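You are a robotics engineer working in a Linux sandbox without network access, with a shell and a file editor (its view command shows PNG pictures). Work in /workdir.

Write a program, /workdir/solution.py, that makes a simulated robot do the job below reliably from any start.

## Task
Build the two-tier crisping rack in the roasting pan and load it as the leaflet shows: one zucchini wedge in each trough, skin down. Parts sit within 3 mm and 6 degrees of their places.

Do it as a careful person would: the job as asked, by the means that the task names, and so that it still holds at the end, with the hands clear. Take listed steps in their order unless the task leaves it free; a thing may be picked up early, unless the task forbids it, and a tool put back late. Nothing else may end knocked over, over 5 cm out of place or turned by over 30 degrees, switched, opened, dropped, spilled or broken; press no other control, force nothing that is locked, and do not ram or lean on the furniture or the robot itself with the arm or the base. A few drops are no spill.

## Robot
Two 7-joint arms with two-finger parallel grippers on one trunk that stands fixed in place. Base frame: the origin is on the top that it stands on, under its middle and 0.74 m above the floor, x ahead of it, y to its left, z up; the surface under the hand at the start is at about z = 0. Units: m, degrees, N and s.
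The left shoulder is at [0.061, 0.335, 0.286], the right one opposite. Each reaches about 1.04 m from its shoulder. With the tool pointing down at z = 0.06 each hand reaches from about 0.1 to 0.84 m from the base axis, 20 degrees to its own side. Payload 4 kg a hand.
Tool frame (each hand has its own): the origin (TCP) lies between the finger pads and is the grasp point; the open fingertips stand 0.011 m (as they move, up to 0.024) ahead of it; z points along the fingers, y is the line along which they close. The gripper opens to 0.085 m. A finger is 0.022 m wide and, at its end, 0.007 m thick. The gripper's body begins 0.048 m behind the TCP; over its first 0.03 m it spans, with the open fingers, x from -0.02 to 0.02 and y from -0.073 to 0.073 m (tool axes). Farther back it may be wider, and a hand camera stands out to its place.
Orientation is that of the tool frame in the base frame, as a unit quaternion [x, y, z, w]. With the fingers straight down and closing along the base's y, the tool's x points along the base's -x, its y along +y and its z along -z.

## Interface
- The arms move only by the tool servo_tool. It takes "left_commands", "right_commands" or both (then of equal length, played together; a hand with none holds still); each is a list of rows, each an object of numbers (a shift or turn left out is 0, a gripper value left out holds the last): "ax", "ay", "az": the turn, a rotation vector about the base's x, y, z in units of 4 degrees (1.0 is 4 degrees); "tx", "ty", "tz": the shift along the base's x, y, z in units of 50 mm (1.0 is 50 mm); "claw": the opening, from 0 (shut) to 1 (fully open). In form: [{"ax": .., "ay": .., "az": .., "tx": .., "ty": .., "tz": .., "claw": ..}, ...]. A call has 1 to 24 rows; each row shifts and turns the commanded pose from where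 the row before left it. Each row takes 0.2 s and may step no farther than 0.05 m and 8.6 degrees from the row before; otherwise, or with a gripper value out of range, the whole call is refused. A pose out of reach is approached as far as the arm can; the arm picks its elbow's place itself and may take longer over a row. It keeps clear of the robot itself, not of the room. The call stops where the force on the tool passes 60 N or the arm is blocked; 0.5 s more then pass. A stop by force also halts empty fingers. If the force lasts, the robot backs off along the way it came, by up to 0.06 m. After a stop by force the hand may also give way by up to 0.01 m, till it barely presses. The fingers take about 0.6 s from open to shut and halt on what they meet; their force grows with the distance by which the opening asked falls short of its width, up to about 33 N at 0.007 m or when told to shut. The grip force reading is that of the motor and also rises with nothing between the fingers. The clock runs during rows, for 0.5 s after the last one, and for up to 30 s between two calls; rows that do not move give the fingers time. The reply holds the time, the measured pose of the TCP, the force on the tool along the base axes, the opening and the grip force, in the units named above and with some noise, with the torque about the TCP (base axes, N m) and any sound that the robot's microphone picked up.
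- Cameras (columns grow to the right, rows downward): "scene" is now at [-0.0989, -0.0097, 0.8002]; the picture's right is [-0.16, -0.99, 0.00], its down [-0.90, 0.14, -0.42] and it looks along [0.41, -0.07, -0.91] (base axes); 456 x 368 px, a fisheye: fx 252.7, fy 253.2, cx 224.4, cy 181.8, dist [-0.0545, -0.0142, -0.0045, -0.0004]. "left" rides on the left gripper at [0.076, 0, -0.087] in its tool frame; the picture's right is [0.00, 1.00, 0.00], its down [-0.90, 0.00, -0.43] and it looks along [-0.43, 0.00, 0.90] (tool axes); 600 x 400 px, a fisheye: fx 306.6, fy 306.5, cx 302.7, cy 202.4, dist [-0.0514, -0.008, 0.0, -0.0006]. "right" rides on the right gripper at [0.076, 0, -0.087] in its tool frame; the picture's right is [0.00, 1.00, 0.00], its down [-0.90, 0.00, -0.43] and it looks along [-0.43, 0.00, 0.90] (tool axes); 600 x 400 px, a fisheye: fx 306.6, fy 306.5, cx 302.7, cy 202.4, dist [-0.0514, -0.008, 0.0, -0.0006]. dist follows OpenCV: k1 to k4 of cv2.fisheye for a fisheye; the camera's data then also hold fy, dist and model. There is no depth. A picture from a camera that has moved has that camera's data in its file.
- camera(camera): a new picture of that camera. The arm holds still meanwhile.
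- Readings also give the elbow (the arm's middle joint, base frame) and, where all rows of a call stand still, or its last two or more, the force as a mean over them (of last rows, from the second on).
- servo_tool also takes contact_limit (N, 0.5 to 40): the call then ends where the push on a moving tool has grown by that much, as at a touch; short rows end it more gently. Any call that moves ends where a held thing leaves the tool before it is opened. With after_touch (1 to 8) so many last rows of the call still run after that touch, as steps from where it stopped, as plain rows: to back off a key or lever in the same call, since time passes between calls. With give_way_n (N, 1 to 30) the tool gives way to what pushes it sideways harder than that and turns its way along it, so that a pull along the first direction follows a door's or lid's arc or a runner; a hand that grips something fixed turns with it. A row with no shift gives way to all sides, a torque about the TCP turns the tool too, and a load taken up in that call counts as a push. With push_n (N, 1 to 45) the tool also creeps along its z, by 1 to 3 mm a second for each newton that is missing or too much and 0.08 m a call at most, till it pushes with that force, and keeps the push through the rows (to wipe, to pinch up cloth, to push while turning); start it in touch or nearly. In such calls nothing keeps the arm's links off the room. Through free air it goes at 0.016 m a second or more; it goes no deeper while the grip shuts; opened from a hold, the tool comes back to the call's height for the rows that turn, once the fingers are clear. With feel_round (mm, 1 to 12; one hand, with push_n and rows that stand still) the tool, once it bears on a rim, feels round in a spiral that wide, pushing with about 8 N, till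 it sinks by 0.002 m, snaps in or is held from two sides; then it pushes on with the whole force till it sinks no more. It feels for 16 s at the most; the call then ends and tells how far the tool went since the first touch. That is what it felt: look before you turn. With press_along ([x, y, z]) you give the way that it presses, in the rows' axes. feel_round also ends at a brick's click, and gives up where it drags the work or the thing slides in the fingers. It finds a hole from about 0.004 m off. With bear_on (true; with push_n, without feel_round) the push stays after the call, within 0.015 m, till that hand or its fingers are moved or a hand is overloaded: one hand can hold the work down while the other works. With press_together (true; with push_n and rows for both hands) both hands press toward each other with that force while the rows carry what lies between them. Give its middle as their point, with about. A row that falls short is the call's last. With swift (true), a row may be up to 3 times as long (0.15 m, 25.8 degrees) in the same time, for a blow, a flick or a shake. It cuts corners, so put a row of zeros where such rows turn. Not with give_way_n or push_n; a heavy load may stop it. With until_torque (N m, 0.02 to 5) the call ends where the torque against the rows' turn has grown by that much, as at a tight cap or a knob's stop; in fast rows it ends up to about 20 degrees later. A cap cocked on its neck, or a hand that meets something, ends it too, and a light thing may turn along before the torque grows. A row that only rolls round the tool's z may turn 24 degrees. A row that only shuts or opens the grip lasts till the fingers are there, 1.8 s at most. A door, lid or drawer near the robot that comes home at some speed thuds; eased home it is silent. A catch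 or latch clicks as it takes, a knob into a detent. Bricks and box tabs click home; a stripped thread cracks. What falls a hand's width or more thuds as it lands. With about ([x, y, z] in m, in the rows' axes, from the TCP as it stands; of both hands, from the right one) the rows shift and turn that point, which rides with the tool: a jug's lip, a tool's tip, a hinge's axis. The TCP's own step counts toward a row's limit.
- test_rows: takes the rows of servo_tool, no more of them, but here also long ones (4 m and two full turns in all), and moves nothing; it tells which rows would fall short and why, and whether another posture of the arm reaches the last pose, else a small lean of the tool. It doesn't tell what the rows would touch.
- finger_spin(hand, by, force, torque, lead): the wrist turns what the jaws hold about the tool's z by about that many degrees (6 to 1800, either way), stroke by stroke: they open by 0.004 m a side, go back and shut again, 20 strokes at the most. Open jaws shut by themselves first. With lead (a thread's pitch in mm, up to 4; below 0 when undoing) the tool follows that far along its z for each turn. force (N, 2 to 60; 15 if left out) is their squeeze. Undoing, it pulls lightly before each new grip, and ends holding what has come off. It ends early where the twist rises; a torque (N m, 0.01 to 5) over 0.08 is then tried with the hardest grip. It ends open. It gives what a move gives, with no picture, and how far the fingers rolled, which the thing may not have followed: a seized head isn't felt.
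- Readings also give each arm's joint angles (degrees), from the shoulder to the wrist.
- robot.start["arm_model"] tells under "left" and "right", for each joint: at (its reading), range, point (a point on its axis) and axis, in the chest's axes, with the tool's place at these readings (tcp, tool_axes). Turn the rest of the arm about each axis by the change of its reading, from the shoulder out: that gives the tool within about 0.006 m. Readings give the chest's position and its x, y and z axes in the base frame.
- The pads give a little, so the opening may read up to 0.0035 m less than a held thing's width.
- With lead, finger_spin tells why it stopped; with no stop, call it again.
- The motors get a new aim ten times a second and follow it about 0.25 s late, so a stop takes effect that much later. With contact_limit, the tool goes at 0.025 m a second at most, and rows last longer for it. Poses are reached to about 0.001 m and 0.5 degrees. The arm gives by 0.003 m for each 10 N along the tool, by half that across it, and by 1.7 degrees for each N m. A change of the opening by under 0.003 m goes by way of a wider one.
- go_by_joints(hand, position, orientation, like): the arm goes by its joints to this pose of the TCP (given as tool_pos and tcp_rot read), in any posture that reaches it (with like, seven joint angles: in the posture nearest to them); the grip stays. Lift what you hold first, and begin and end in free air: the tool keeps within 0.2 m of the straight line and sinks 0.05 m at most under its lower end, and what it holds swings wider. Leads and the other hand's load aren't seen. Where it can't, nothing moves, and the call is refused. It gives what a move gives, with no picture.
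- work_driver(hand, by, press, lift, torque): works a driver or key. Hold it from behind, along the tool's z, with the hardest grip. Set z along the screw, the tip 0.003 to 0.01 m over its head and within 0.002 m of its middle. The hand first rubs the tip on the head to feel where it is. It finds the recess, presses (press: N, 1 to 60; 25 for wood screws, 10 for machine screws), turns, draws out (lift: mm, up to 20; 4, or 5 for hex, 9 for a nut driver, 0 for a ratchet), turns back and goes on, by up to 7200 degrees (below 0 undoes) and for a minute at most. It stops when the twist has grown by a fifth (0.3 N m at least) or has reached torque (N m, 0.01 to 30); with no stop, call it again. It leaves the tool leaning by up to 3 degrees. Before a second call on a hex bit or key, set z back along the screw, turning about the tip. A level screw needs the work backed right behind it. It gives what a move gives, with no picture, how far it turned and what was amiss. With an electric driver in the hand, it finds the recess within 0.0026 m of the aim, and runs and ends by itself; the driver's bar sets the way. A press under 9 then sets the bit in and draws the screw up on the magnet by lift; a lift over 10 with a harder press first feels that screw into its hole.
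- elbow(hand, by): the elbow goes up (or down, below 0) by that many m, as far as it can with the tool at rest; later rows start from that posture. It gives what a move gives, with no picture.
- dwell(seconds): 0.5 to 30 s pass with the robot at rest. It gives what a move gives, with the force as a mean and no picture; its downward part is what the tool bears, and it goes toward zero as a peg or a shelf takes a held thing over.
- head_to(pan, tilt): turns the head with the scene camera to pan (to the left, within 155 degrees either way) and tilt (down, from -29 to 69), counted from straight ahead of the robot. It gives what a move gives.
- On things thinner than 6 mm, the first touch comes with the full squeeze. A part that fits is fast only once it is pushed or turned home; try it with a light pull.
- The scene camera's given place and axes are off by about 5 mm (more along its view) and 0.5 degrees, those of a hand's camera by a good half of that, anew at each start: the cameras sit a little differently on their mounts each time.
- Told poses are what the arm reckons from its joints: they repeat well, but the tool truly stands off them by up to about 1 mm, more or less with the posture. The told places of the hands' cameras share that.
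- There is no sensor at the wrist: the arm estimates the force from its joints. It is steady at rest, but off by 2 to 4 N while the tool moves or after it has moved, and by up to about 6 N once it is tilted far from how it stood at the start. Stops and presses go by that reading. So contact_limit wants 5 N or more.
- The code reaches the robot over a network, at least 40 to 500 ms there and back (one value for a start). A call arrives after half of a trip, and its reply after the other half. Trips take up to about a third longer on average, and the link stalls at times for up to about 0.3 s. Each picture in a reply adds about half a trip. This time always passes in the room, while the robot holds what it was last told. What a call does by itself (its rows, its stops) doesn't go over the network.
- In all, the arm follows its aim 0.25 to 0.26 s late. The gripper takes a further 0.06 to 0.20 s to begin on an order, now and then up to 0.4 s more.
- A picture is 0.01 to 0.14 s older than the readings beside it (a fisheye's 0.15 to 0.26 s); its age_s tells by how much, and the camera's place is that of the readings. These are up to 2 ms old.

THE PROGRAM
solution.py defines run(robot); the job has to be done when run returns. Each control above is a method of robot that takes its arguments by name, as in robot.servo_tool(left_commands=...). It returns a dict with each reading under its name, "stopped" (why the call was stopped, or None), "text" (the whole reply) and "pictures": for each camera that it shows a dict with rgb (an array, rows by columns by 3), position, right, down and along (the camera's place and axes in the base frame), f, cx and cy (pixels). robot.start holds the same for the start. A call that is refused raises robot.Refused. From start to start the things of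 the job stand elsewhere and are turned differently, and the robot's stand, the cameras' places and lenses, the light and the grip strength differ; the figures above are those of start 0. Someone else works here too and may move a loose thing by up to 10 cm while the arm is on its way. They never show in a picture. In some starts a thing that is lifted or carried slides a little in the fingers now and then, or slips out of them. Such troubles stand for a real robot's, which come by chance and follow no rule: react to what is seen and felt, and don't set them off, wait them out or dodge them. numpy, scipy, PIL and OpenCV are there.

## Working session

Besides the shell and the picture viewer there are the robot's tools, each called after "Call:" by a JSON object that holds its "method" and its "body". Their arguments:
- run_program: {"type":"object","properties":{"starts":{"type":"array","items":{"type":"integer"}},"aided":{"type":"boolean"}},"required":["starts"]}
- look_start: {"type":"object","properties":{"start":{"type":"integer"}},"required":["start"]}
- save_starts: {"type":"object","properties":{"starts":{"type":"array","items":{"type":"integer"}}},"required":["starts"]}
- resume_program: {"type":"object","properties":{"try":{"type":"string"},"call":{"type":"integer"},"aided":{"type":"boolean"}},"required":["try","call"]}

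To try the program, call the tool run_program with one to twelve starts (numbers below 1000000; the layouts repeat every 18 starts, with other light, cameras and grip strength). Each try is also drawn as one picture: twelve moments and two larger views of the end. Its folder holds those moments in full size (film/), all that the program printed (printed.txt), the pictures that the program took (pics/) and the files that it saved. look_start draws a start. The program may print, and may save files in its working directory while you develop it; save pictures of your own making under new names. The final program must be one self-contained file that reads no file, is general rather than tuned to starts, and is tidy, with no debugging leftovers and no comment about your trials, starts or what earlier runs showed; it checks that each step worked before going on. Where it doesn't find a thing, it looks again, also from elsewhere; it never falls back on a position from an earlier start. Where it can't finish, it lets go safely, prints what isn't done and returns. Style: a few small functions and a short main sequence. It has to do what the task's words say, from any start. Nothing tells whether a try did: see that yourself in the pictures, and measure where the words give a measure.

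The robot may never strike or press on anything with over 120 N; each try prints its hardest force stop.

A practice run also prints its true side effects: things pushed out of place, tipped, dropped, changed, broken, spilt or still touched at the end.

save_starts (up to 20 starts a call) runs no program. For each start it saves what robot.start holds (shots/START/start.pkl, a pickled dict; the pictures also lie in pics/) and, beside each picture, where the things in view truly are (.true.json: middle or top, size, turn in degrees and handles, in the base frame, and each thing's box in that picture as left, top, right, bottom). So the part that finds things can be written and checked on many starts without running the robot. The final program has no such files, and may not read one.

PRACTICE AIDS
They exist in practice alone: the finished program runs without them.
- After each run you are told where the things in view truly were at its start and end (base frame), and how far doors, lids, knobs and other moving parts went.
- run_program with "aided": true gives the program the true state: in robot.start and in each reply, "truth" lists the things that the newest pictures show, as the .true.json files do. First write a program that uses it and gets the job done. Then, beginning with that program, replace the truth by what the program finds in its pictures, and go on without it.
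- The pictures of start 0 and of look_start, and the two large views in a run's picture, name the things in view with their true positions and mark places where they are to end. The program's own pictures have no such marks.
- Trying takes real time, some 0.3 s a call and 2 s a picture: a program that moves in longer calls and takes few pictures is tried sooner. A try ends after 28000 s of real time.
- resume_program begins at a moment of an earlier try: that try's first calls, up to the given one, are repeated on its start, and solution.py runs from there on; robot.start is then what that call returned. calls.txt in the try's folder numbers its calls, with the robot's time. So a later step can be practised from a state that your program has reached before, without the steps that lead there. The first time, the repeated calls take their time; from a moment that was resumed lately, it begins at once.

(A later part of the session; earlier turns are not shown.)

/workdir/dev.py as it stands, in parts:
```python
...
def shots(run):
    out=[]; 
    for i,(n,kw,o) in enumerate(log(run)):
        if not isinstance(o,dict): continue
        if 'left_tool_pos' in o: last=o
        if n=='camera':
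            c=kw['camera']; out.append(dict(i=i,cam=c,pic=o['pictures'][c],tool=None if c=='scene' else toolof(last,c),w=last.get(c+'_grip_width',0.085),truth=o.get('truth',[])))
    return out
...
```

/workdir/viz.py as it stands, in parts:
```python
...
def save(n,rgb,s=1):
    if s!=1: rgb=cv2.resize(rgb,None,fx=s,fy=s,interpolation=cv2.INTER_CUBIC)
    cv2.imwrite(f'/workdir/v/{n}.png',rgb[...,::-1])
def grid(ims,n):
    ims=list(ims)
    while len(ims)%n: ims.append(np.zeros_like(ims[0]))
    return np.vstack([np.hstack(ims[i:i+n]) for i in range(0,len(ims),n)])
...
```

View /workdir/v/a.png

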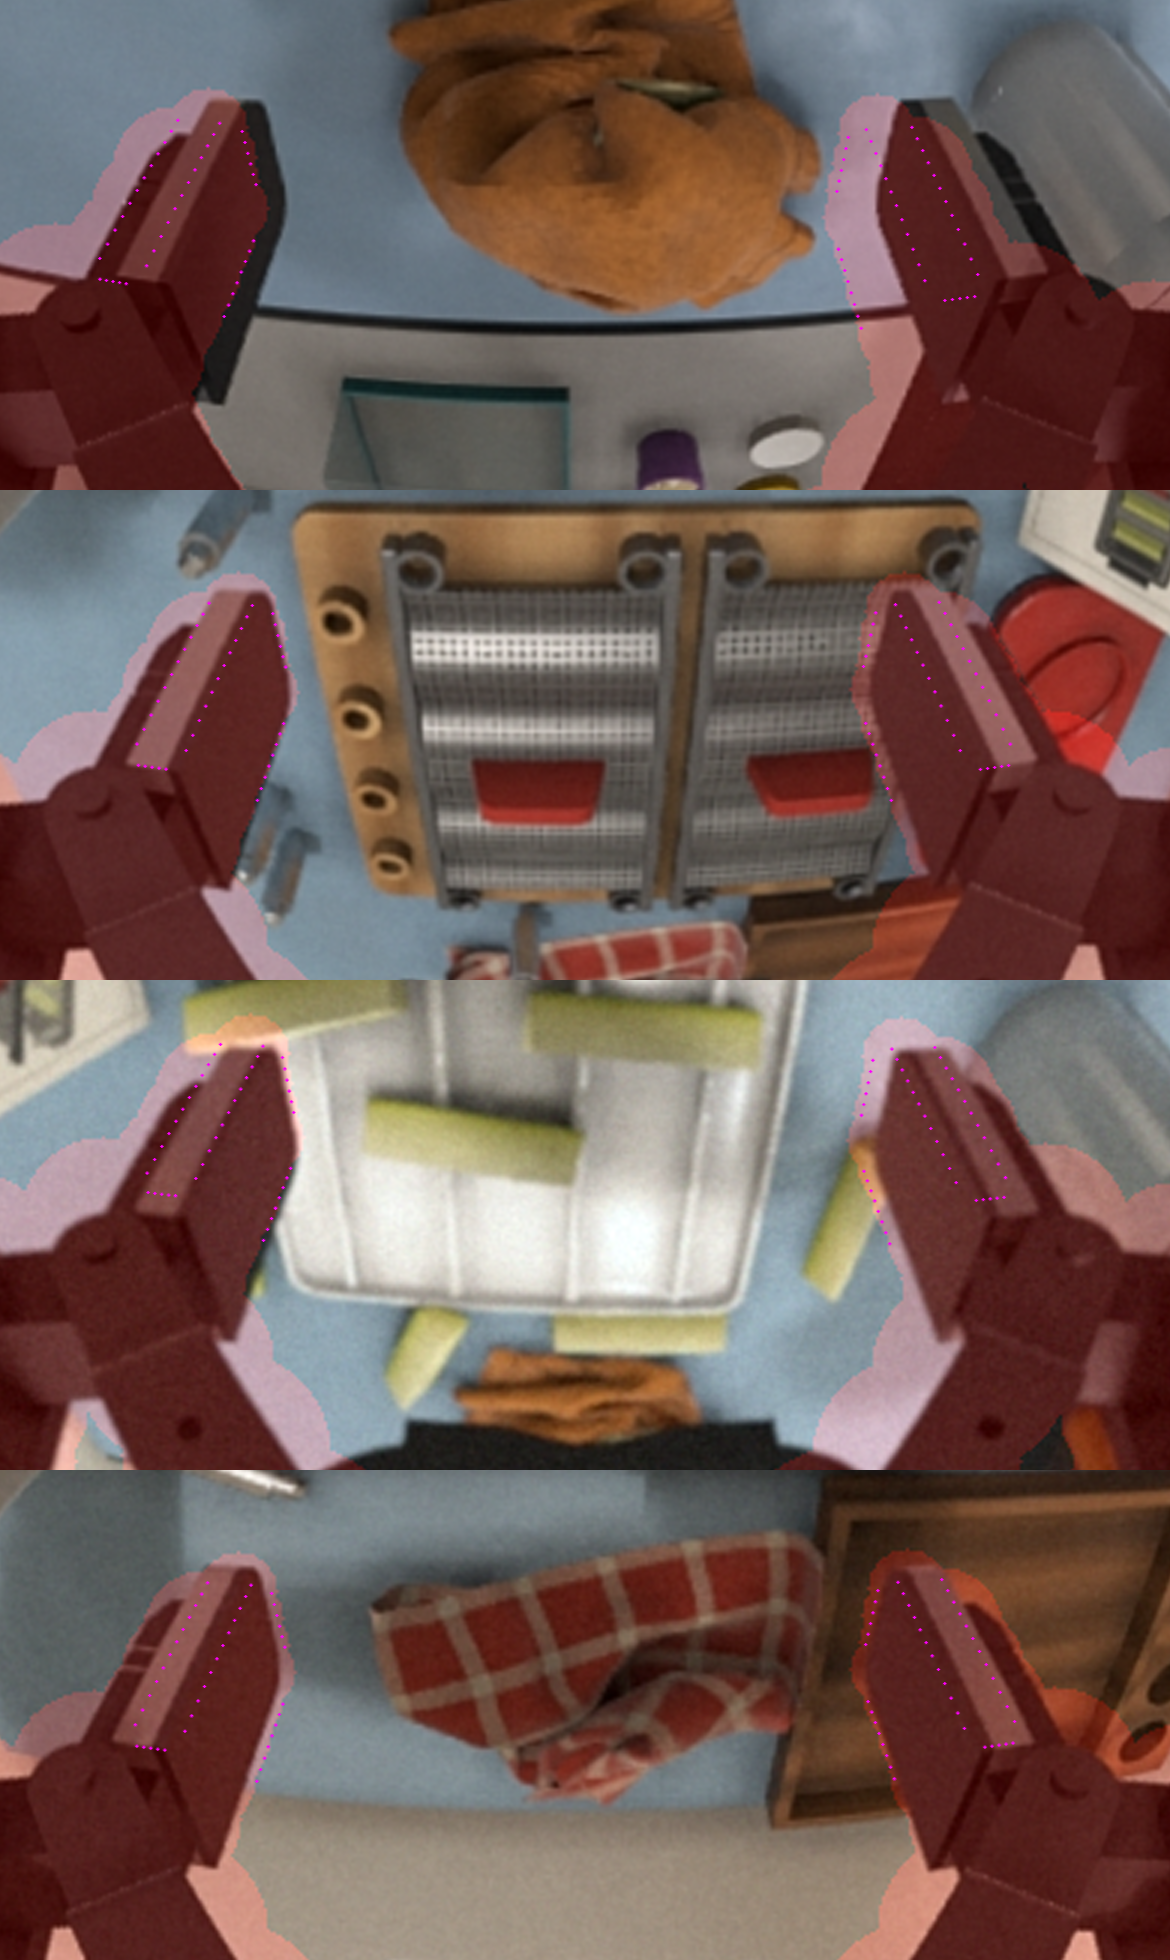

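```bash
cd /workdir && ls && ls src runs && cat src/a_geom.py src/b_view.py src/c_models.py
```

```text
ba0.py
cL0.npy
cR0.npy
dbg_head.py
dev.py
kin.py
lib0.py
lib1.py
mot0.py
pics
runs
shots
solution.py
src
start0
t1.py
t2.py
v
vis0.py
viz.py
runs:
002_start3
003_start0
004_start0
005_start0
006_start20
006_start21
006_start22

src:
a_geom.py
b_view.py
c_models.py
"""Builds the two-tier crisping rack in the roasting pan and loads it with zucchini wedges."""
from collections import namedtuple
from itertools import product

import cv2
import numpy as np
from scipy.spatial.distance import cdist
from scipy.spatial.transform import Rotation

# ---------------------------------------------------------------- poses (4 x 4, m, degrees)

X, Y, Z = np.eye(3)
SIGNS = (-1, 1)


def turn(vector):
    return cv2.Rodrigues(np.asarray(vector, float))[0]


def rot(axis, degrees):
    return turn(axis * np.radians(degrees))


def pose(R=np.eye(3), p=(0, 0, 0)):
    T = np.eye(4)
    T[:3, :3], T[:3, 3] = R, p
    return T


def shift(x=0, y=0, z=0):
    return pose(p=(x, y, z))


def upright(p, yaw):
    return pose(rot(Z, yaw), p)


def apply(T, points):
    return np.asarray(points, float) @ T[:3, :3].T + T[:3, 3]


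def inv(T):
    return np.linalg.inv(T)


def yaw_of(T):
    return np.degrees(np.arctan2(T[1, 0], T[0, 0]))


def rotation_between(A, B):
    return np.degrees(Rotation.from_matrix(B[:3, :3] @ A[:3, :3].T).as_rotvec())


def apart(A, B):
    return np.linalg.norm(A[:2, 3] - B[:2, 3])


def unit(v):
    return v / (np.linalg.norm(v, axis=-1, keepdims=True) + 1e-12)


def chain(a, b, radius, count):
    """Balls (x, y, z, radius) in a row from a to b."""
    return np.c_[np.linspace(a, b, count), np.full(count, radius)]


def moved(T, balls):
    return np.c_[apply(T, balls[:, :3]), balls[:, 3]]


# ---------------------------------------------------------------- the robot's body

SIDE = {"left": 1, "right": -1}
UPPER_ARM, FOREARM, WRIST_TO_TCP = 0.4208, 0.3143, 0.3095
FULL_OPENING = 0.085


def shoulder(hand):
    return np.array([0.06, 0.33 * SIDE[hand], 0.286])


def solve_arm(hand, tool):
    """Swing, lift, bend and three wrist angles of the elbow-up posture."""
    d = tool[:3, 3] - WRIST_TO_TCP * tool[:3, 2] - shoulder(hand)
    bend = np.arccos(np.clip((d @ d - UPPER_ARM ** 2 - FOREARM ** 2) / (2 * UPPER_ARM * FOREARM), -1, 1))
    lift = np.arctan2(np.hypot(*d[:2]), d[2]) - np.arctan2(FOREARM * np.sin(bend), UPPER_ARM + FOREARM * np.cos(bend))
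    swing = np.arctan2(d[1], d[0])
    M = (turn(Z * swing) @ turn(Y * (lift + bend))).T @ tool[:3, :3] * [-1, -1, 1]
    wrist = np.arctan2(M[1, 2], M[0, 2]), np.arccos(np.clip(M[2, 2], -1, 1)), np.arctan2(M[2, 1], -M[2, 0])
    return np.degrees([swing, lift, bend, *wrist])


def arm_at(hand, q):
    """The tool's pose and balls along both links for these angles."""
    upper = rot(Z, q[0]) @ rot(Y, q[1])
    fore = upper @ rot(Y, q[2])
    R = fore @ rot(Z, q[3]) @ rot(Y, q[4]) @ rot(Z, q[5] + 180)
    elbow = shoulder(hand) + UPPER_ARM * upper[:, 2]
    wrist = elbow + FOREARM * fore[:, 2]
    links = np.r_[chain(shoulder(hand), elbow, 0.058, 9)[1:], chain(elbow, wrist, 0.05, 8)]
    return pose(R, wrist + WRIST_TO_TCP * R[:, 2]), links


def pointing_down(p, yaw, lean=0):
    """A tool pose; at yaw 0 the camera is on the far side, and a lean above 0 lowers it."""
    return pose(rot(Z, yaw) @ rot(Y, lean) @ np.diag([1.0, -1, -1]), p)


def fingertip(opening):
    """How far the fingertips stand ahead of the TCP."""
    return np.sqrt(0.0575 ** 2 - (opening / 2 - 0.0057) ** 2) - 0.033


def finger_balls(opening):
    y, z = opening / 2, fingertip(opening)
    return np.vstack([chain((-0.0075, s * (y + 0.0035), z - 0.0035), (0.0075, s * (y + 0.0035), z - 0.0035), 0.0035, 4)
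                      for s in SIGNS] +
                     [chain((x, s * (y + 0.0065), z - 0.011), (x, s * (y + 0.0065), z - 0.035), 0.0068, 4)
                      for s in SIGNS for x in (-0.0055, 0.0055)])


def hand_balls(opening):
    """The linkage, the gripper's body, the camera and the wrist, in the tool frame."""
    y, z = opening / 2, fingertip(opening)
    balls = [chain((0, 0, -0.085), (0, 0, -0.28), 0.044, 8), chain((-0.04, 0, -0.085), (-0.04, 0, -0.11), 0.02, 2),
             chain((0.04, 0, -0.112), (0.08, 0, -0.098), 0.02, 3), chain((0.055, -0.035, -0.16), (0.055, 0.035, -0.16), 0.022, 4)]
    for s, x in product(SIGNS, (-0.009, 0.009)):
        balls += [chain((x, s * (y + 0.025), z - 0.051), (x, s * 0.062, z - 0.095), 0.008, 6),
                  chain((x * 1.3, s * (y + 0.008), z - 0.044), (x * 1.3, s * 0.0132, -0.077), 0.008, 6)]
    return np.vstack(balls)


# ---------------------------------------------------------------- pictures and model fitting

class View:
    """One fisheye picture with its camera's pose, and the tool's if it is a hand camera's."""

    def __init__(self, picture, correction=np.eye(4), tool=None, opening=FULL_OPENING):
        axes = np.array([picture[k] for k in ("right", "down", "along")]).T
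        self.camera = pose(Rotation.from_matrix(axes).as_matrix(), picture["position"]) @ correction
        self.focal, self.centre = np.array([picture["f"], picture["fy"]]), np.array([picture["cx"], picture["cy"]])
        self.lens = np.r_[np.array(picture["dist"])[::-1], 1]
        self.tool = tool
        self.colour = cv2.GaussianBlur(picture["rgb"].astype(np.float32), (0, 0), 0.7)
        r, g, b = cv2.split(self.colour)
        self.green = 2 * g - r - b
        self.blue = 100 * (b - r) / (b + r + 10)
        height, width = g.shape
        self.clear = np.zeros(g.shape, np.float32)
        cv2.circle(self.clear, (width // 2, height // 2), int(0.49 * width), 1, -1)
        self.clear[:3] = self.clear[-3:] = 0
        if tool is not None:
            self.hide(moved(tool, np.r_[finger_balls(opening), hand_balls(opening)]))

    def hide(self, balls):
        local = apply(inv(self.camera), balls[:, :3])
        distance = np.linalg.norm(local, axis=1)
        ahead = (local[:, 2] > 0.2 * distance) & (distance > 2 * balls[:, 3])
        for (u, v), radius in zip(self.project(balls[ahead, :3]), self.focal[0] * (balls[:, 3] / distance)[ahead]):
            cv2.circle(self.clear, (int(u), int(v)), int(radius) + 5, 0, -1)

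    def project(self, points):
        local = (points - self.camera[:3, 3]) @ self.camera[:3, :3]
        off = np.hypot(local[..., 0], local[..., 1]) + 1e-12
        angle = np.minimum(np.arctan2(off, local[..., 2]), 1.4)
        return local[..., :2] * (angle * np.polyval(self.lens, angle ** 2) / off)[..., None] * self.focal + self.centre


def sample(image, uv):
    return cv2.remap(image, uv.astype(np.float32), None, cv2.INTER_LINEAR)


def line(a, b, outward, count):
    """Edge points as rows of place, tangent and outward direction."""
    a, b = np.array(a, float), np.array(b, float)
    places = a + np.outer((np.arange(count) + 0.5) / count, b - a)
    return np.c_[places, np.tile(np.r_[unit(b - a), outward], (count, 1))]


def ring(centre, radius, count, start=0, end=360):
    a = np.radians(start + (end - start) * (np.arange(count) + 0.5) / count)
    outward = np.c_[np.cos(a), np.sin(a), 0 * a]
    return np.c_[centre + radius * outward, np.cross(Z, outward), outward]


def find_edges(view, model, T, reach):
    """Looks across each model edge, reach pixels either way, for the picture's edge."""
    edges = model.edges(apply(inv(T), view.camera[:3, 3]))
    uv = view.project(apply(T, edges[:, :3]))
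    seen = sample(view.clear, uv[None])[0] > 0.99
    if seen.sum() < 4:
        return None
    edges, uv = edges[seen], uv[seen]
    along, outward = (view.project(apply(T, edges[:, :3] + 1e-4 * edges[:, k:k + 3])) - uv for k in (3, 6))
    along = unit(along)
    normal = along[:, ::-1] * [1, -1]
    normal *= np.where((normal * outward).sum(1) < 0, -1, 1)[:, None]
    steps = np.arange(-reach - 1, reach + 1.1, 0.5)
    grid = uv[:, None] + steps[:, None] * normal[:, None]
    profile = sum(sample(getattr(view, model.channel), grid + k * along[:, None]) for k in (-1.2, 0, 1.2)) / 3
    slope = profile[:, 2:] - profile[:, :-2]
    strength = np.linalg.norm(slope, axis=2) if slope.ndim == 3 else model.sign * slope
    before, here, after = strength[:, :-2], strength[:, 1:-1], strength[:, 2:]
    merit = np.sqrt(np.maximum(here, 0)) * (here >= before) * (here > after) * np.exp(-0.5 * (steps[2:-2] / reach) ** 2)
    best = np.arange(len(uv)), merit.argmax(1)
    offset = steps[2:-2][best[1]] + 0.25 * (before - after)[best] / np.minimum((before - 2 * here + after)[best], -1e-6)
    weight = np.clip(here[best] / model.contrast - 0.5, 0, 1) * (merit[best] > 0)
    return edges[:, :3], normal, np.where(weight > 0, offset, 0), weight


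def nudge(step):
    return pose(turn(step[3:]), step[:3])


def fit(views, model, T, freedom, reaches=(12, 8, 5, 3, 2, 2)):
    """Refines a pose by the edges in these views; returns it with the share of edges that agree.

    freedom: how far the first guess may be off, along (m) and about (degrees) the model's own axes."""
    scale = np.r_[freedom[:3], np.radians(freedom[3:])]
    total, share = np.zeros(6), 0.0
    for reach in reaches:
        rows = []
        for view in views:
            found = find_edges(view, model, T, reach)
            if found is not None:
                points, normal, offset, weight = found
                across = [(view.project(apply(T @ nudge(step), points)) * normal).sum(1) for step in 1e-5 * np.eye(7, 6)]
                rows.append(np.c_[(np.array(across[:6]) - across[6]).T * scale / 1e-5, offset, weight])
        if sum(map(len, rows)) < 12:
            return T, 0.0
        J, offset, weight = np.split(np.vstack(rows), (6, 7), axis=1)
        step = np.zeros((6, 1))
        for width in (1, 0.5, 0.3, 0.25):
            w = 0.5 * weight / (1 + ((offset - J @ step) / (width * reach)) ** 2) ** 2
            step = np.linalg.solve(J.T @ (w * J) + np.eye(6), J.T @ (w * offset) - total[:, None])
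        total += step[:, 0]
        T = T @ nudge(step[:, 0] * scale)
        share = float(np.mean(weight * (abs(offset - J @ step) < 1)))
    return T, share


# ---------------------------------------------------------------- the things, each in its own frame

Model = namedtuple("Model", "edges channel sign contrast")

PAN_FLOOR = 0.004
TRAY_HEIGHT = 0.016
HANDLE_TOP = 0.048
SOCKETS = [(x, y) for x in (-0.048, 0.048) for y in (-0.12, 0.12)]
TROUGHS = (-0.036, 0.036, -0.084, 0.084)
TROUGH_FLOOR = 0.0075
POST_BODY, POST_LENGTH, POST_RADIUS = 0.046, 0.074, 0.0095
WEDGE_LENGTH, WEDGE_RADIUS, WEDGE_HALF_ANGLE = 0.1, 0.029, 32.3
WEDGE_MIDDLE = 0.0107


def pad_edges(eye):
    """The open finger pads, in the tool frame."""
    edges = []
    for s in SIGNS:
        inner, outer = s * PAD[0], s * PAD[1]
        edges += [line((0.011, inner, PAD[3]), (0.011, inner, PAD[2] - 0.005), Y, 12),
                  line((0.011, outer, PAD[3]), (0.011, outer, PAD[2] - 0.005), Y, 12),
                  line((-0.011, inner, -0.012), (-0.011, inner, PAD[2] - 0.005), Y, 8),
                  line((-0.006, inner, PAD[2]), (0.006, inner, PAD[2]), Z, 6),
                  line((0.011, inner + s * 0.001, PAD[3] - 0.002), (0.011, outer - s * 0.001, PAD[3] - 0.002), Z, 5)]
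    return np.vstack(edges)
PAD = [0.0427, 0.0492, 0.011, -0.0245]


def pan_edges(eye):
    """The rim's outline where it hides the wall; the origin is under the pan's middle, y runs along it."""
    edges = []
    for s in SIGNS:
        edges += [line((s * 0.0755, -0.13, 0.023), (s * 0.0755, 0.13, 0.023), s * X, 30),
                  line((-0.036, s * 0.158, 0.023), (0.036, s * 0.158, 0.023), s * Y, 10)]
        edges += [line((k * 0.046, s * 0.144, 0.023), (k * 0.064, s * 0.144, 0.023), s * Y, 4) for k in SIGNS]
    edges = np.vstack(edges)
    return edges[((eye - edges[:, :3]) * edges[:, 6:]).sum(1) < 0.15 * eye[2]]


def tray_edges(eye):
    """Sockets and rails from above; the origin is under the tray's middle, y runs along it."""
    edges = [ring((x, y, TRAY_HEIGHT), radius, 14) for x, y in SOCKETS for radius in (0.008, 0.011)]
    edges += [line((x, -0.105, TRAY_HEIGHT), (x, 0.105, TRAY_HEIGHT), X, 16) for x in (-0.063, -0.057, 0.057, 0.063)]
    return np.vstack(edges)


PADS = Model(pad_edges, "colour", 0, 4)
PAN = Model(pan_edges, "blue", 1, 2)
TRAY = Model(tray_edges, "colour", 0, 6)
```

```bash
cd /workdir && cat solution.py dbg_head.py dev.py viz.py t2.py mot0.py
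```

```text
import numpy as np, cv2
from scipy.spatial.transform import Rotation
SIDE={'left':1,'right':-1}
UPPER,FORE,HAND=0.4208,0.3143,0.3095
def turn(v): return cv2.Rodrigues(np.asarray(v,float))[0]
def rot(axis,deg): return turn(np.eye(3)['xyz'.index(axis)]*np.radians(deg))
def pose(R,p):
    T=np.eye(4); T[:3,:3]=R; T[:3,3]=p; return T
def shoulder(h): return np.array([0.06,0.33*SIDE[h],0.286])
def ik(h,T):
    d=T[:3,3]-HAND*T[:3,2]-shoulder(h)
    bend=np.arccos(np.clip((d@d-UPPER**2-FORE**2)/(2*UPPER*FORE),-1,1))
    lift=np.arctan2(np.hypot(*d[:2]),d[2])-np.arctan2(FORE*np.sin(bend),UPPER+FORE*np.cos(bend))
    swing=np.arctan2(d[1],d[0])
    M=(turn([0,0,swing])@turn([0,lift+bend,0])).T@T[:3,:3]*[-1,-1,1]
    return np.degrees([swing,lift,bend,np.arctan2(M[1,2],M[0,2]),np.arccos(np.clip(M[2,2],-1,1)),np.arctan2(M[2,1],-M[2,0])])
def fk(h,q):
    A=rot('z',q[0])@rot('y',q[1]); B=A@rot('y',q[2]); R=B@rot('z',q[3])@rot('y',q[4])@rot('z',q[5]+180)
    e=shoulder(h)+UPPER*A[:,2]; w=e+FORE*B[:,2]
    return pose(R,w+HAND*R[:,2]),e,w
def joints(h,q):
    s=SIDE[h]; return [float(v) for v in (-s*q[0],q[1],0,q[2],s*q[3],q[4],s*q[5])]
def down(p,yaw,lean=0): return pose(rot('z',yaw)@rot('y',lean)@np.diag([1.,-1,-1]),p)
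class Arm:
    def __init__(s,r,h): s.r=r; s.h=h; s.take(r.start); s.aim=s.T
    def take(s,o):
        s.o=o; s.T=pose(Rotation.from_quat(o[s.h+'_tcp_rot']).as_matrix(),o[s.h+'_tool_pos'])
    def play(s,path,swift=False):
        rows=[]
        for T in path:
            d=(T[:3,3]-s.aim[:3,3])/0.05; w=np.degrees(Rotation.from_matrix(T[:3,:3]@s.aim[:3,:3].T).as_rotvec())/4; s.aim=T
            rows.append(dict(zip(('tx','ty','tz','ax','ay','az'),map(float,(*d,*w)))))
        for i in range(0,len(rows),24):
            s.take(s.r.servo_tool(**{s.h+'_commands':rows[i:i+24]},swift=swift))
            if s.o['stopped']: s.aim=s.T; print('STOP',s.o['stopped']); break
    def travel(s,T,k=1):
        a,b=ik(s.h,s.aim),ik(s.h,T); t0=_tm.time()
        P=[fk(s.h,a+(b-a)*t)[0] for t in np.linspace(0,1,21)]
        n=int(np.ceil(20*max(max(np.linalg.norm(p[:3,3]-q[:3,3])/0.048,np.degrees(Rotation.from_matrix(p[:3,:3]@q[:3,:3].T).magnitude())/8.3) for p,q in zip(P,P[1:]))/k))
        s.play([fk(s.h,a+(b-a)*t)[0] for t in np.linspace(0,1,max(n,1)+1)[1:]]+[T],k>1)
        print(s.h,'travel',np.round(T[:3,3],3),'err',np.round(1000*(s.T-T)[:3,3],1),'plan',np.round(joints(s.h,b)),'got',np.round(s.o[s.h+'_joint angles']),'elbow off %.3f'%np.linalg.norm(fk(s.h,b)[1]-s.o[s.h+'_elbow']),s.o['t'],'%.1f'%(_tm.time()-t0))
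    def byjoints(s,T):
        t0=_tm.time()
        s.take(s.r.go_by_joints(hand=s.h,position=T[:3,3].tolist(),orientation=Rotation.from_matrix(T[:3,:3]).as_quat().tolist(),like=joints(s.h,ik(s.h,T)))); s.aim=T
        print(s.h,'joints',np.round(s.o[s.h+'_joint angles']),s.o['stopped'],s.o['t'],'%.1f'%(_tm.time()-t0))
import pickle as _pk, time as _tm
class Logged:
    def __init__(s, r):
        s._r = r; s.start = r.start; s.Refused = r.Refused; s._f = open('log.pkl', 'wb'); s._n = 0; s._dump('start', {}, r.start)
    def _dump(s, n, kw, o):
        if isinstance(o, dict):
            o = dict(o); o['pictures'] = {c: {**p, 'rgb': cv2.imencode('.png', p['rgb'])[1]} for c, p in o.get('pictures', {}).items()}
        _pk.dump((n, kw, o), s._f); s._f.flush()
    def __getattr__(s, n):
        def f(**kw):
            s._n += 1
            try: o = getattr(s._r, n)(**kw)
            except s.Refused as e:
                s._dump(n, kw, str(e)); raise
            s._dump(n, kw, o); s.latest = o
            return o
        return f
def run(robot):
    r=Logged(robot); A={h:Arm(r,h) for h in SIDE}
    pan=[t for t in r.start['truth'] if t['name']=='roasting pan'][0]['centre']
    for h in SIDE: A[h].byjoints(down([0.28,0.4*SIDE[h],0.4],-90*SIDE[h]))
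    r.head_to(pan=0,tilt=68); r.camera(camera='scene')
    for h in SIDE:
        ys=[y for y in pan[1]+np.arange(-0.5,0.55,0.145) if y*SIDE[h]>0]
        for y in ys[::SIDE[h]]:
            A[h].travel(down([0.3,y+0.01*SIDE[h],0.26],-90*SIDE[h]),2); r.camera(camera=h)
        for y in ys[::-SIDE[h]]:
            A[h].travel(down([0.34,y,0.26],180,-8),2); r.camera(camera=h)
        A[h].travel(down([0.28,0.4*SIDE[h],0.4],180),2)
    r.camera(camera='scene')
import pickle as _pk, time as _tm
class Logged:
    def __init__(s, r):
        s._r = r; s.start = r.start; s.Refused = r.Refused; s._f = open('log.pkl', 'wb'); s._n = 0; s._dump('start', {}, r.start)
    def _dump(s, n, kw, o):
        if isinstance(o, dict):
            o = dict(o); o['pictures'] = {c: {**p, 'rgb': cv2.imencode('.png', p['rgb'])[1]} for c, p in o.get('pictures', {}).items()}
        _pk.dump((n, kw, o), s._f); s._f.flush()
    def __getattr__(s, n):
        def f(**kw):
            s._n += 1
            try: o = getattr(s._r, n)(**kw)
            except s.Refused as e:
                s._dump(n, kw, str(e)); raise
            s._dump(n, kw, o); s.latest = o
            return o
        return f
import glob,sys
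_src=''.join(open(f).read() for f in sorted(glob.glob('/workdir/src/[a-z]_*.py')))
exec(compile(_src,'SRC','exec'))
open('/tmp/SRC.py','w').write(_src)
from viz import *
np.set_printoptions(precision=4,suppress=True,linewidth=170)
def toolof(o,h): return pose(Rotation.from_quat(o[h+'_tcp_rot']).as_matrix(),o[h+'_tool_pos'])
def shots(run):
    out=[]; 
    for i,(n,kw,o) in enumerate(log(run)):
        if not isinstance(o,dict): continue
        if 'left_tool_pos' in o: last=o
        if n=='camera':
            c=kw['camera']; out.append(dict(i=i,cam=c,pic=o['pictures'][c],tool=None if c=='scene' else toolof(last,c),w=last.get(c+'_grip_width',0.085),truth=o.get('truth',[])))
    return out
def mk(s,corr=np.eye(4)):
    v=View(s['pic'],corr,s['tool'],min(s['w'],0.0853)); v.rgb=s['pic']['rgb']; v.shot=s; return v
def draw(v,items,k=2,mask=True,crop=None):
    im=v.rgb.copy()
    if mask: im[...,0]=np.where(v.clear>0,im[...,0],np.minimum(255,im[...,0].astype(int)+50))
    im=cv2.resize(im,None,fx=k,fy=k,interpolation=cv2.INTER_CUBIC)
    for m,T in items:
        e=m.edges(apply(inv(T),v.camera[:3,3])); uv=v.project(apply(T,e[:,:3]))
        for p in uv: cv2.circle(im,tuple(np.round(((p+0.5)*k-0.5)*16).astype(int).tolist()),16,(255,0,255),-1,cv2.LINE_AA,4)
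    if crop is not None:
        c=((v.project(np.array(crop[0]))+0.5)*k).astype(int); r=crop[1]*k
        im=cv2.getRectSubPix(im,(2*r,2*r),(float(c[0]),float(c[1])))
    return im
def truths(S,name):
    d={}
    for s in S:
        for t in s['truth']:
            if t['name']==name: d[tuple(t['centre'])]=t
    return list(d.values())
import pickle, cv2, numpy as np, json, glob
def st(i): return pickle.load(open(f'/workdir/shots/{i}/start.pkl','rb'))
def tru(i,c='scene'): return json.load(open(f'/workdir/shots/{i}/pics/000_{c}.true.json'))['things']
def save(n,rgb,s=1):
    if s!=1: rgb=cv2.resize(rgb,None,fx=s,fy=s,interpolation=cv2.INTER_CUBIC)
    cv2.imwrite(f'/workdir/v/{n}.png',rgb[...,::-1])
def grid(ims,n):
    ims=list(ims)
    while len(ims)%n: ims.append(np.zeros_like(ims[0]))
    return np.vstack([np.hstack(ims[i:i+n]) for i in range(0,len(ims),n)])
def pk(run,name):
    o=pickle.load(open(glob.glob(f'/workdir/runs/{run}*/c_{name}.pkl')[0],'rb')); return list(o['pictures'].values())[0]
def fl(p): return p['rgb'][::-1,::-1].copy()
def log(run):
    f=open(glob.glob(f'/workdir/runs/{run}*/log.pkl')[0],'rb'); L=[]
    while True:
        try: n,kw,o=pickle.load(f)
        except EOFError: return L
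        if isinstance(o,dict):
            for p in o['pictures'].values(): p['rgb']=cv2.imdecode(p['rgb'],1)
        L.append((n,kw,o))
from dev import *
from scipy.optimize import least_squares
def truecal(S,h,all_):
    # joint fit of the camera's correction and the trays' and pan's poses
    things=[(TRAY,upright(np.array(t['centre'])-[0,0,0.024],t['yaw']+90)) for t in truths(all_,'trough tray')]+[(PAN,upright(np.array(t['centre'])-[0,0,0.012],t['yaw']+90)) for t in truths(all_,'roasting pan')]
    c=np.zeros(6); V=[mk(s) for s in S if s['cam']==h]; C0=[v.camera.copy() for v in V]; x=np.zeros(6+3*len(things))
    def Ts(x): return [T@nudge(np.r_[x[6+3*i:8+3*i],0,0,0,x[8+3*i]]) for i,(m,T) in enumerate(things)]
    for reach in (6,4,3,2,2):
        D=[]
        for v,C in zip(V,C0):
            v.camera=C@nudge(x[:6])
            for k,((m,_),T) in enumerate(zip(things,Ts(x))):
                f=find_edges(v,m,T,reach)
                if f is not None: D.append((v,C,k,f[0],f[1],(v.project(apply(T,f[0]))*f[1]).sum(1)+f[2],f[3]))
        def res(x):
            o=[];TT=Ts(x)
            for v,C,k,P,n,t,w in D:
                v.camera=C@nudge(x[:6]); o.append(w*((v.project(apply(TT[k],P))*n).sum(1)-t))
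            return np.concatenate(o+[x[:3]/0.01,x[3:6]/0.01,x[6:]/0.01])
        x=least_squares(res,x,loss='cauchy',f_scale=reach/4,x_scale=1e-3).x
    r=res(x); return x[:6],x[6:],np.median(abs(r)),len(r)
if __name__=='__main__':
    ims=[]
    for r in ['006_start20','006_start21','006_start22']:
        S=shots(r)
        for h in SIDE:
            c,x,m,n=truecal(S,h,S); print(r,h,c[:3]*1000,np.degrees(c[3:]),(x*1000).round(1),m,n)
            v=mk([s for s in S if s['cam']==h][1],nudge(c)); ims.append(draw(v,[(PADS,v.tool)],3)[660:1150,330:1500])
    save('a',grid(ims[:4],1))
import numpy as np, cv2
from scipy.spatial.transform import Rotation
SIDE={'left':1,'right':-1}
UPPER,FORE,HAND=0.4208,0.3143,0.3095
def turn(v): return cv2.Rodrigues(np.asarray(v,float))[0]
def rot(axis,deg): return turn(np.eye(3)['xyz'.index(axis)]*np.radians(deg))
def pose(R,p):
    T=np.eye(4); T[:3,:3]=R; T[:3,3]=p; return T
def shoulder(h): return np.array([0.06,0.33*SIDE[h],0.286])
def ik(h,T):
    d=T[:3,3]-HAND*T[:3,2]-shoulder(h)
    bend=np.arccos(np.clip((d@d-UPPER**2-FORE**2)/(2*UPPER*FORE),-1,1))
    lift=np.arctan2(np.hypot(*d[:2]),d[2])-np.arctan2(FORE*np.sin(bend),UPPER+FORE*np.cos(bend))
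    swing=np.arctan2(d[1],d[0])
    M=(turn([0,0,swing])@turn([0,lift+bend,0])).T@T[:3,:3]*[-1,-1,1]
    return np.degrees([swing,lift,bend,np.arctan2(M[1,2],M[0,2]),np.arccos(np.clip(M[2,2],-1,1)),np.arctan2(M[2,1],-M[2,0])])
def fk(h,q):
    A=rot('z',q[0])@rot('y',q[1]); B=A@rot('y',q[2]); R=B@rot('z',q[3])@rot('y',q[4])@rot('z',q[5]+180)
    e=shoulder(h)+UPPER*A[:,2]; w=e+FORE*B[:,2]
    return pose(R,w+HAND*R[:,2]),e,w
def joints(h,q):
    s=SIDE[h]; return [float(v) for v in (-s*q[0],q[1],0,q[2],s*q[3],q[4],s*q[5])]
def down(p,yaw,lean=0): return pose(rot('z',yaw)@rot('y',lean)@np.diag([1.,-1,-1]),p)
class Arm:
    def __init__(s,r,h): s.r=r; s.h=h; s.take(r.start); s.aim=s.T
    def take(s,o):
        s.o=o; s.T=pose(Rotation.from_quat(o[s.h+'_tcp_rot']).as_matrix(),o[s.h+'_tool_pos'])
    def play(s,path,swift=False):
        rows=[]
        for T in path:
            d=(T[:3,3]-s.aim[:3,3])/0.05; w=np.degrees(Rotation.from_matrix(T[:3,:3]@s.aim[:3,:3].T).as_rotvec())/4; s.aim=T
            rows.append(dict(zip(('tx','ty','tz','ax','ay','az'),map(float,(*d,*w)))))
        for i in range(0,len(rows),24):
            s.take(s.r.servo_tool(**{s.h+'_commands':rows[i:i+24]},swift=swift))
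            if s.o['stopped']: s.aim=s.T; print('STOP',s.o['stopped']); break
    def travel(s,T,k=1):
        a,b=ik(s.h,s.aim),ik(s.h,T); t0=_tm.time()
        P=[fk(s.h,a+(b-a)*t)[0] for t in np.linspace(0,1,21)]
        n=int(np.ceil(20*max(max(np.linalg.norm(p[:3,3]-q[:3,3])/0.048,np.degrees(Rotation.from_matrix(p[:3,:3]@q[:3,:3].T).magnitude())/8.3) for p,q in zip(P,P[1:]))/k))
        s.play([fk(s.h,a+(b-a)*t)[0] for t in np.linspace(0,1,max(n,1)+1)[1:]]+[T],k>1)
        print(s.h,'travel',np.round(T[:3,3],3),'err',np.round(1000*(s.T-T)[:3,3],1),'plan',np.round(joints(s.h,b)),'got',np.round(s.o[s.h+'_joint angles']),'elbow off %.3f'%np.linalg.norm(fk(s.h,b)[1]-s.o[s.h+'_elbow']),s.o['t'],'%.1f'%(_tm.time()-t0))
    def byjoints(s,T):
        t0=_tm.time()
        s.take(s.r.go_by_joints(hand=s.h,position=T[:3,3].tolist(),orientation=Rotation.from_matrix(T[:3,:3]).as_quat().tolist(),like=joints(s.h,ik(s.h,T)))); s.aim=T
        print(s.h,'joints',np.round(s.o[s.h+'_joint angles']),s.o['stopped'],s.o['t'],'%.1f'%(_tm.time()-t0))
```

View /workdir/start0/pics/000_scene.png

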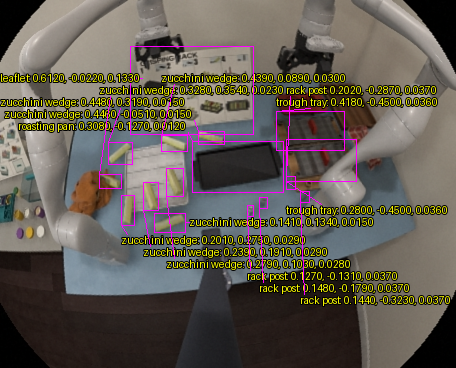

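```bash
cd /workdir && python -c "
from dev import *
S=shots('006_start21')
print([(s['cam'],s['i']) for s in S])
ims=[s['pic']['rgb'] for s in S if s['cam']!='scene']
L=[s for s in S if s['cam']=='left'];R=[s for s in S if s['cam']=='right']
save('a',grid([s['pic']['rgb'] for s in L[:len(L)//2]+R[:len(R)//2]],3))
print(S[0]['truth'])
"
```

```text
[('scene', 4), ('left', 6), ('left', 8), ('left', 10), ('left', 12), ('left', 14), ('left', 16), ('left', 18), ('left', 20), ('left', 22), ('left', 24), ('right', 27), ('right', 29), ('right', 31), ('right', 33), ('right', 35), ('right', 37), ('scene', 39)]
[{'name': 'roasting pan', 'centre': [0.31, 0.075, 0.012], 'size': [0.316, 0.142, 0.024], 'yaw': -90.0, 'tilt': 0, 'foot_top_z': [0.0, 0.024]}, {'name': 'trough tray', 'centre': [0.28, -0.25, 0.036], 'size': [0.262, 0.128, 0.048], 'yaw': -90.0, 'tilt': 0, 'foot_top_z': [0.012, 0.06]}, {'name': 'zucchini wedge', 'centre': [0.267, 0.507, 0.015], 'size': [0.031, 0.1, 0.029], 'yaw': -92.0, 'tilt': 0, 'foot_top_z': [0.0, 0.029]}, {'name': 'zucchini wedge', 'centre': [0.351, 0.358, 0.028], 'size': [0.031, 0.1, 0.029], 'yaw': 80.0, 'tilt': 0, 'foot_top_z': [0.013, 0.042]}, {'name': 'zucchini wedge', 'centre': [0.156, 0.423, 0.015], 'size': [0.031, 0.1, 0.029], 'yaw': -7.0, 'tilt': 0, 'foot_top_z': [0.0, 0.029]}, {'name': 'zucchini wedge', 'centre': [0.274, 0.298, 0.028], 'size': [0.031, 0.1, 0.029], 'yaw': -96.0, 'tilt': 0, 'foot_top_z': [0.013, 0.042]}, {'name': 'trough tray', 'centre': [0.418, -0.25, 0.036], 'size': [0.262, 0.128, 0.048], 'yaw': -90.0, 'tilt': 0, 'foot_top_z': [0.012, 0.06]}, {'name': 'zucchini wedge', 'centre': [0.492, 0.445, 0.015], 'size': [0.031, 0.1, 0.029], 'yaw': 166.0, 'tilt': 0, 'foot_top_z': [0.0, 0.029]}, {'name': 'zucchini wedge', 'centre': [0.394, 0.532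, 0.022], 'size': [0.031, 0.1, 0.029], 'yaw': -21.0, 'tilt': 9, 'foot_top_z': [0.0, 0.045]}, {'name': 'zucchini wedge', 'centre': [0.426, 0.285, 0.028], 'size': [0.031, 0.1, 0.029], 'yaw': 103.0, 'tilt': 3, 'foot_top_z': [0.011, 0.045]}, {'name': 'zucchini wedge', 'centre': [0.431, 0.121, 0.015], 'size': [0.031, 0.1, 0.029], 'yaw': 153.0, 'tilt': 0, 'foot_top_z': [0.0, 0.029]}, {'name': 'rack post', 'centre': [0.098, -0.145, 0.037], 'size': [0.019, 0.019, 0.074], 'yaw': 25.0, 'tilt': 0, 'foot_top_z': [0.0, 0.074]}, {'name': 'rack post', 'centre': [0.166, -0.305, 0.037], 'size': [0.019, 0.019, 0.074], 'yaw': 81.0, 'tilt': 0, 'foot_top_z': [0.0, 0.074]}, {'name': 'rack post', 'centre': [0.147, -0.396, 0.009], 'size': [0.019, 0.019, 0.074], 'yaw': 70.0, 'tilt': 90, 'foot_top_z': [-0.004, 0.023]}, {'name': 'rack post', 'centre': [0.18, -0.098, 0.037], 'size': [0.019, 0.019, 0.074], 'yaw': -78.0, 'tilt': 0, 'foot_top_z': [0.0, 0.074]}, {'name': 'red napkin', 'centre': [0.297, -0.518, 0.02], 'corners': [[0.213, -0.449, 0.037], [0.271, -0.599, 0.016], [0.405, -0.535, 0.029], [0.409, -0.434, 0.024]], 'top_z': 0.063, 'own_corners': [[0.263, -0.462, 0.001], [0.216, -0.531, 0.003], [0.271, -0.599, 0.016], [0.409, -0.434, 0.024]], 'lies_open': 0.24}]
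```

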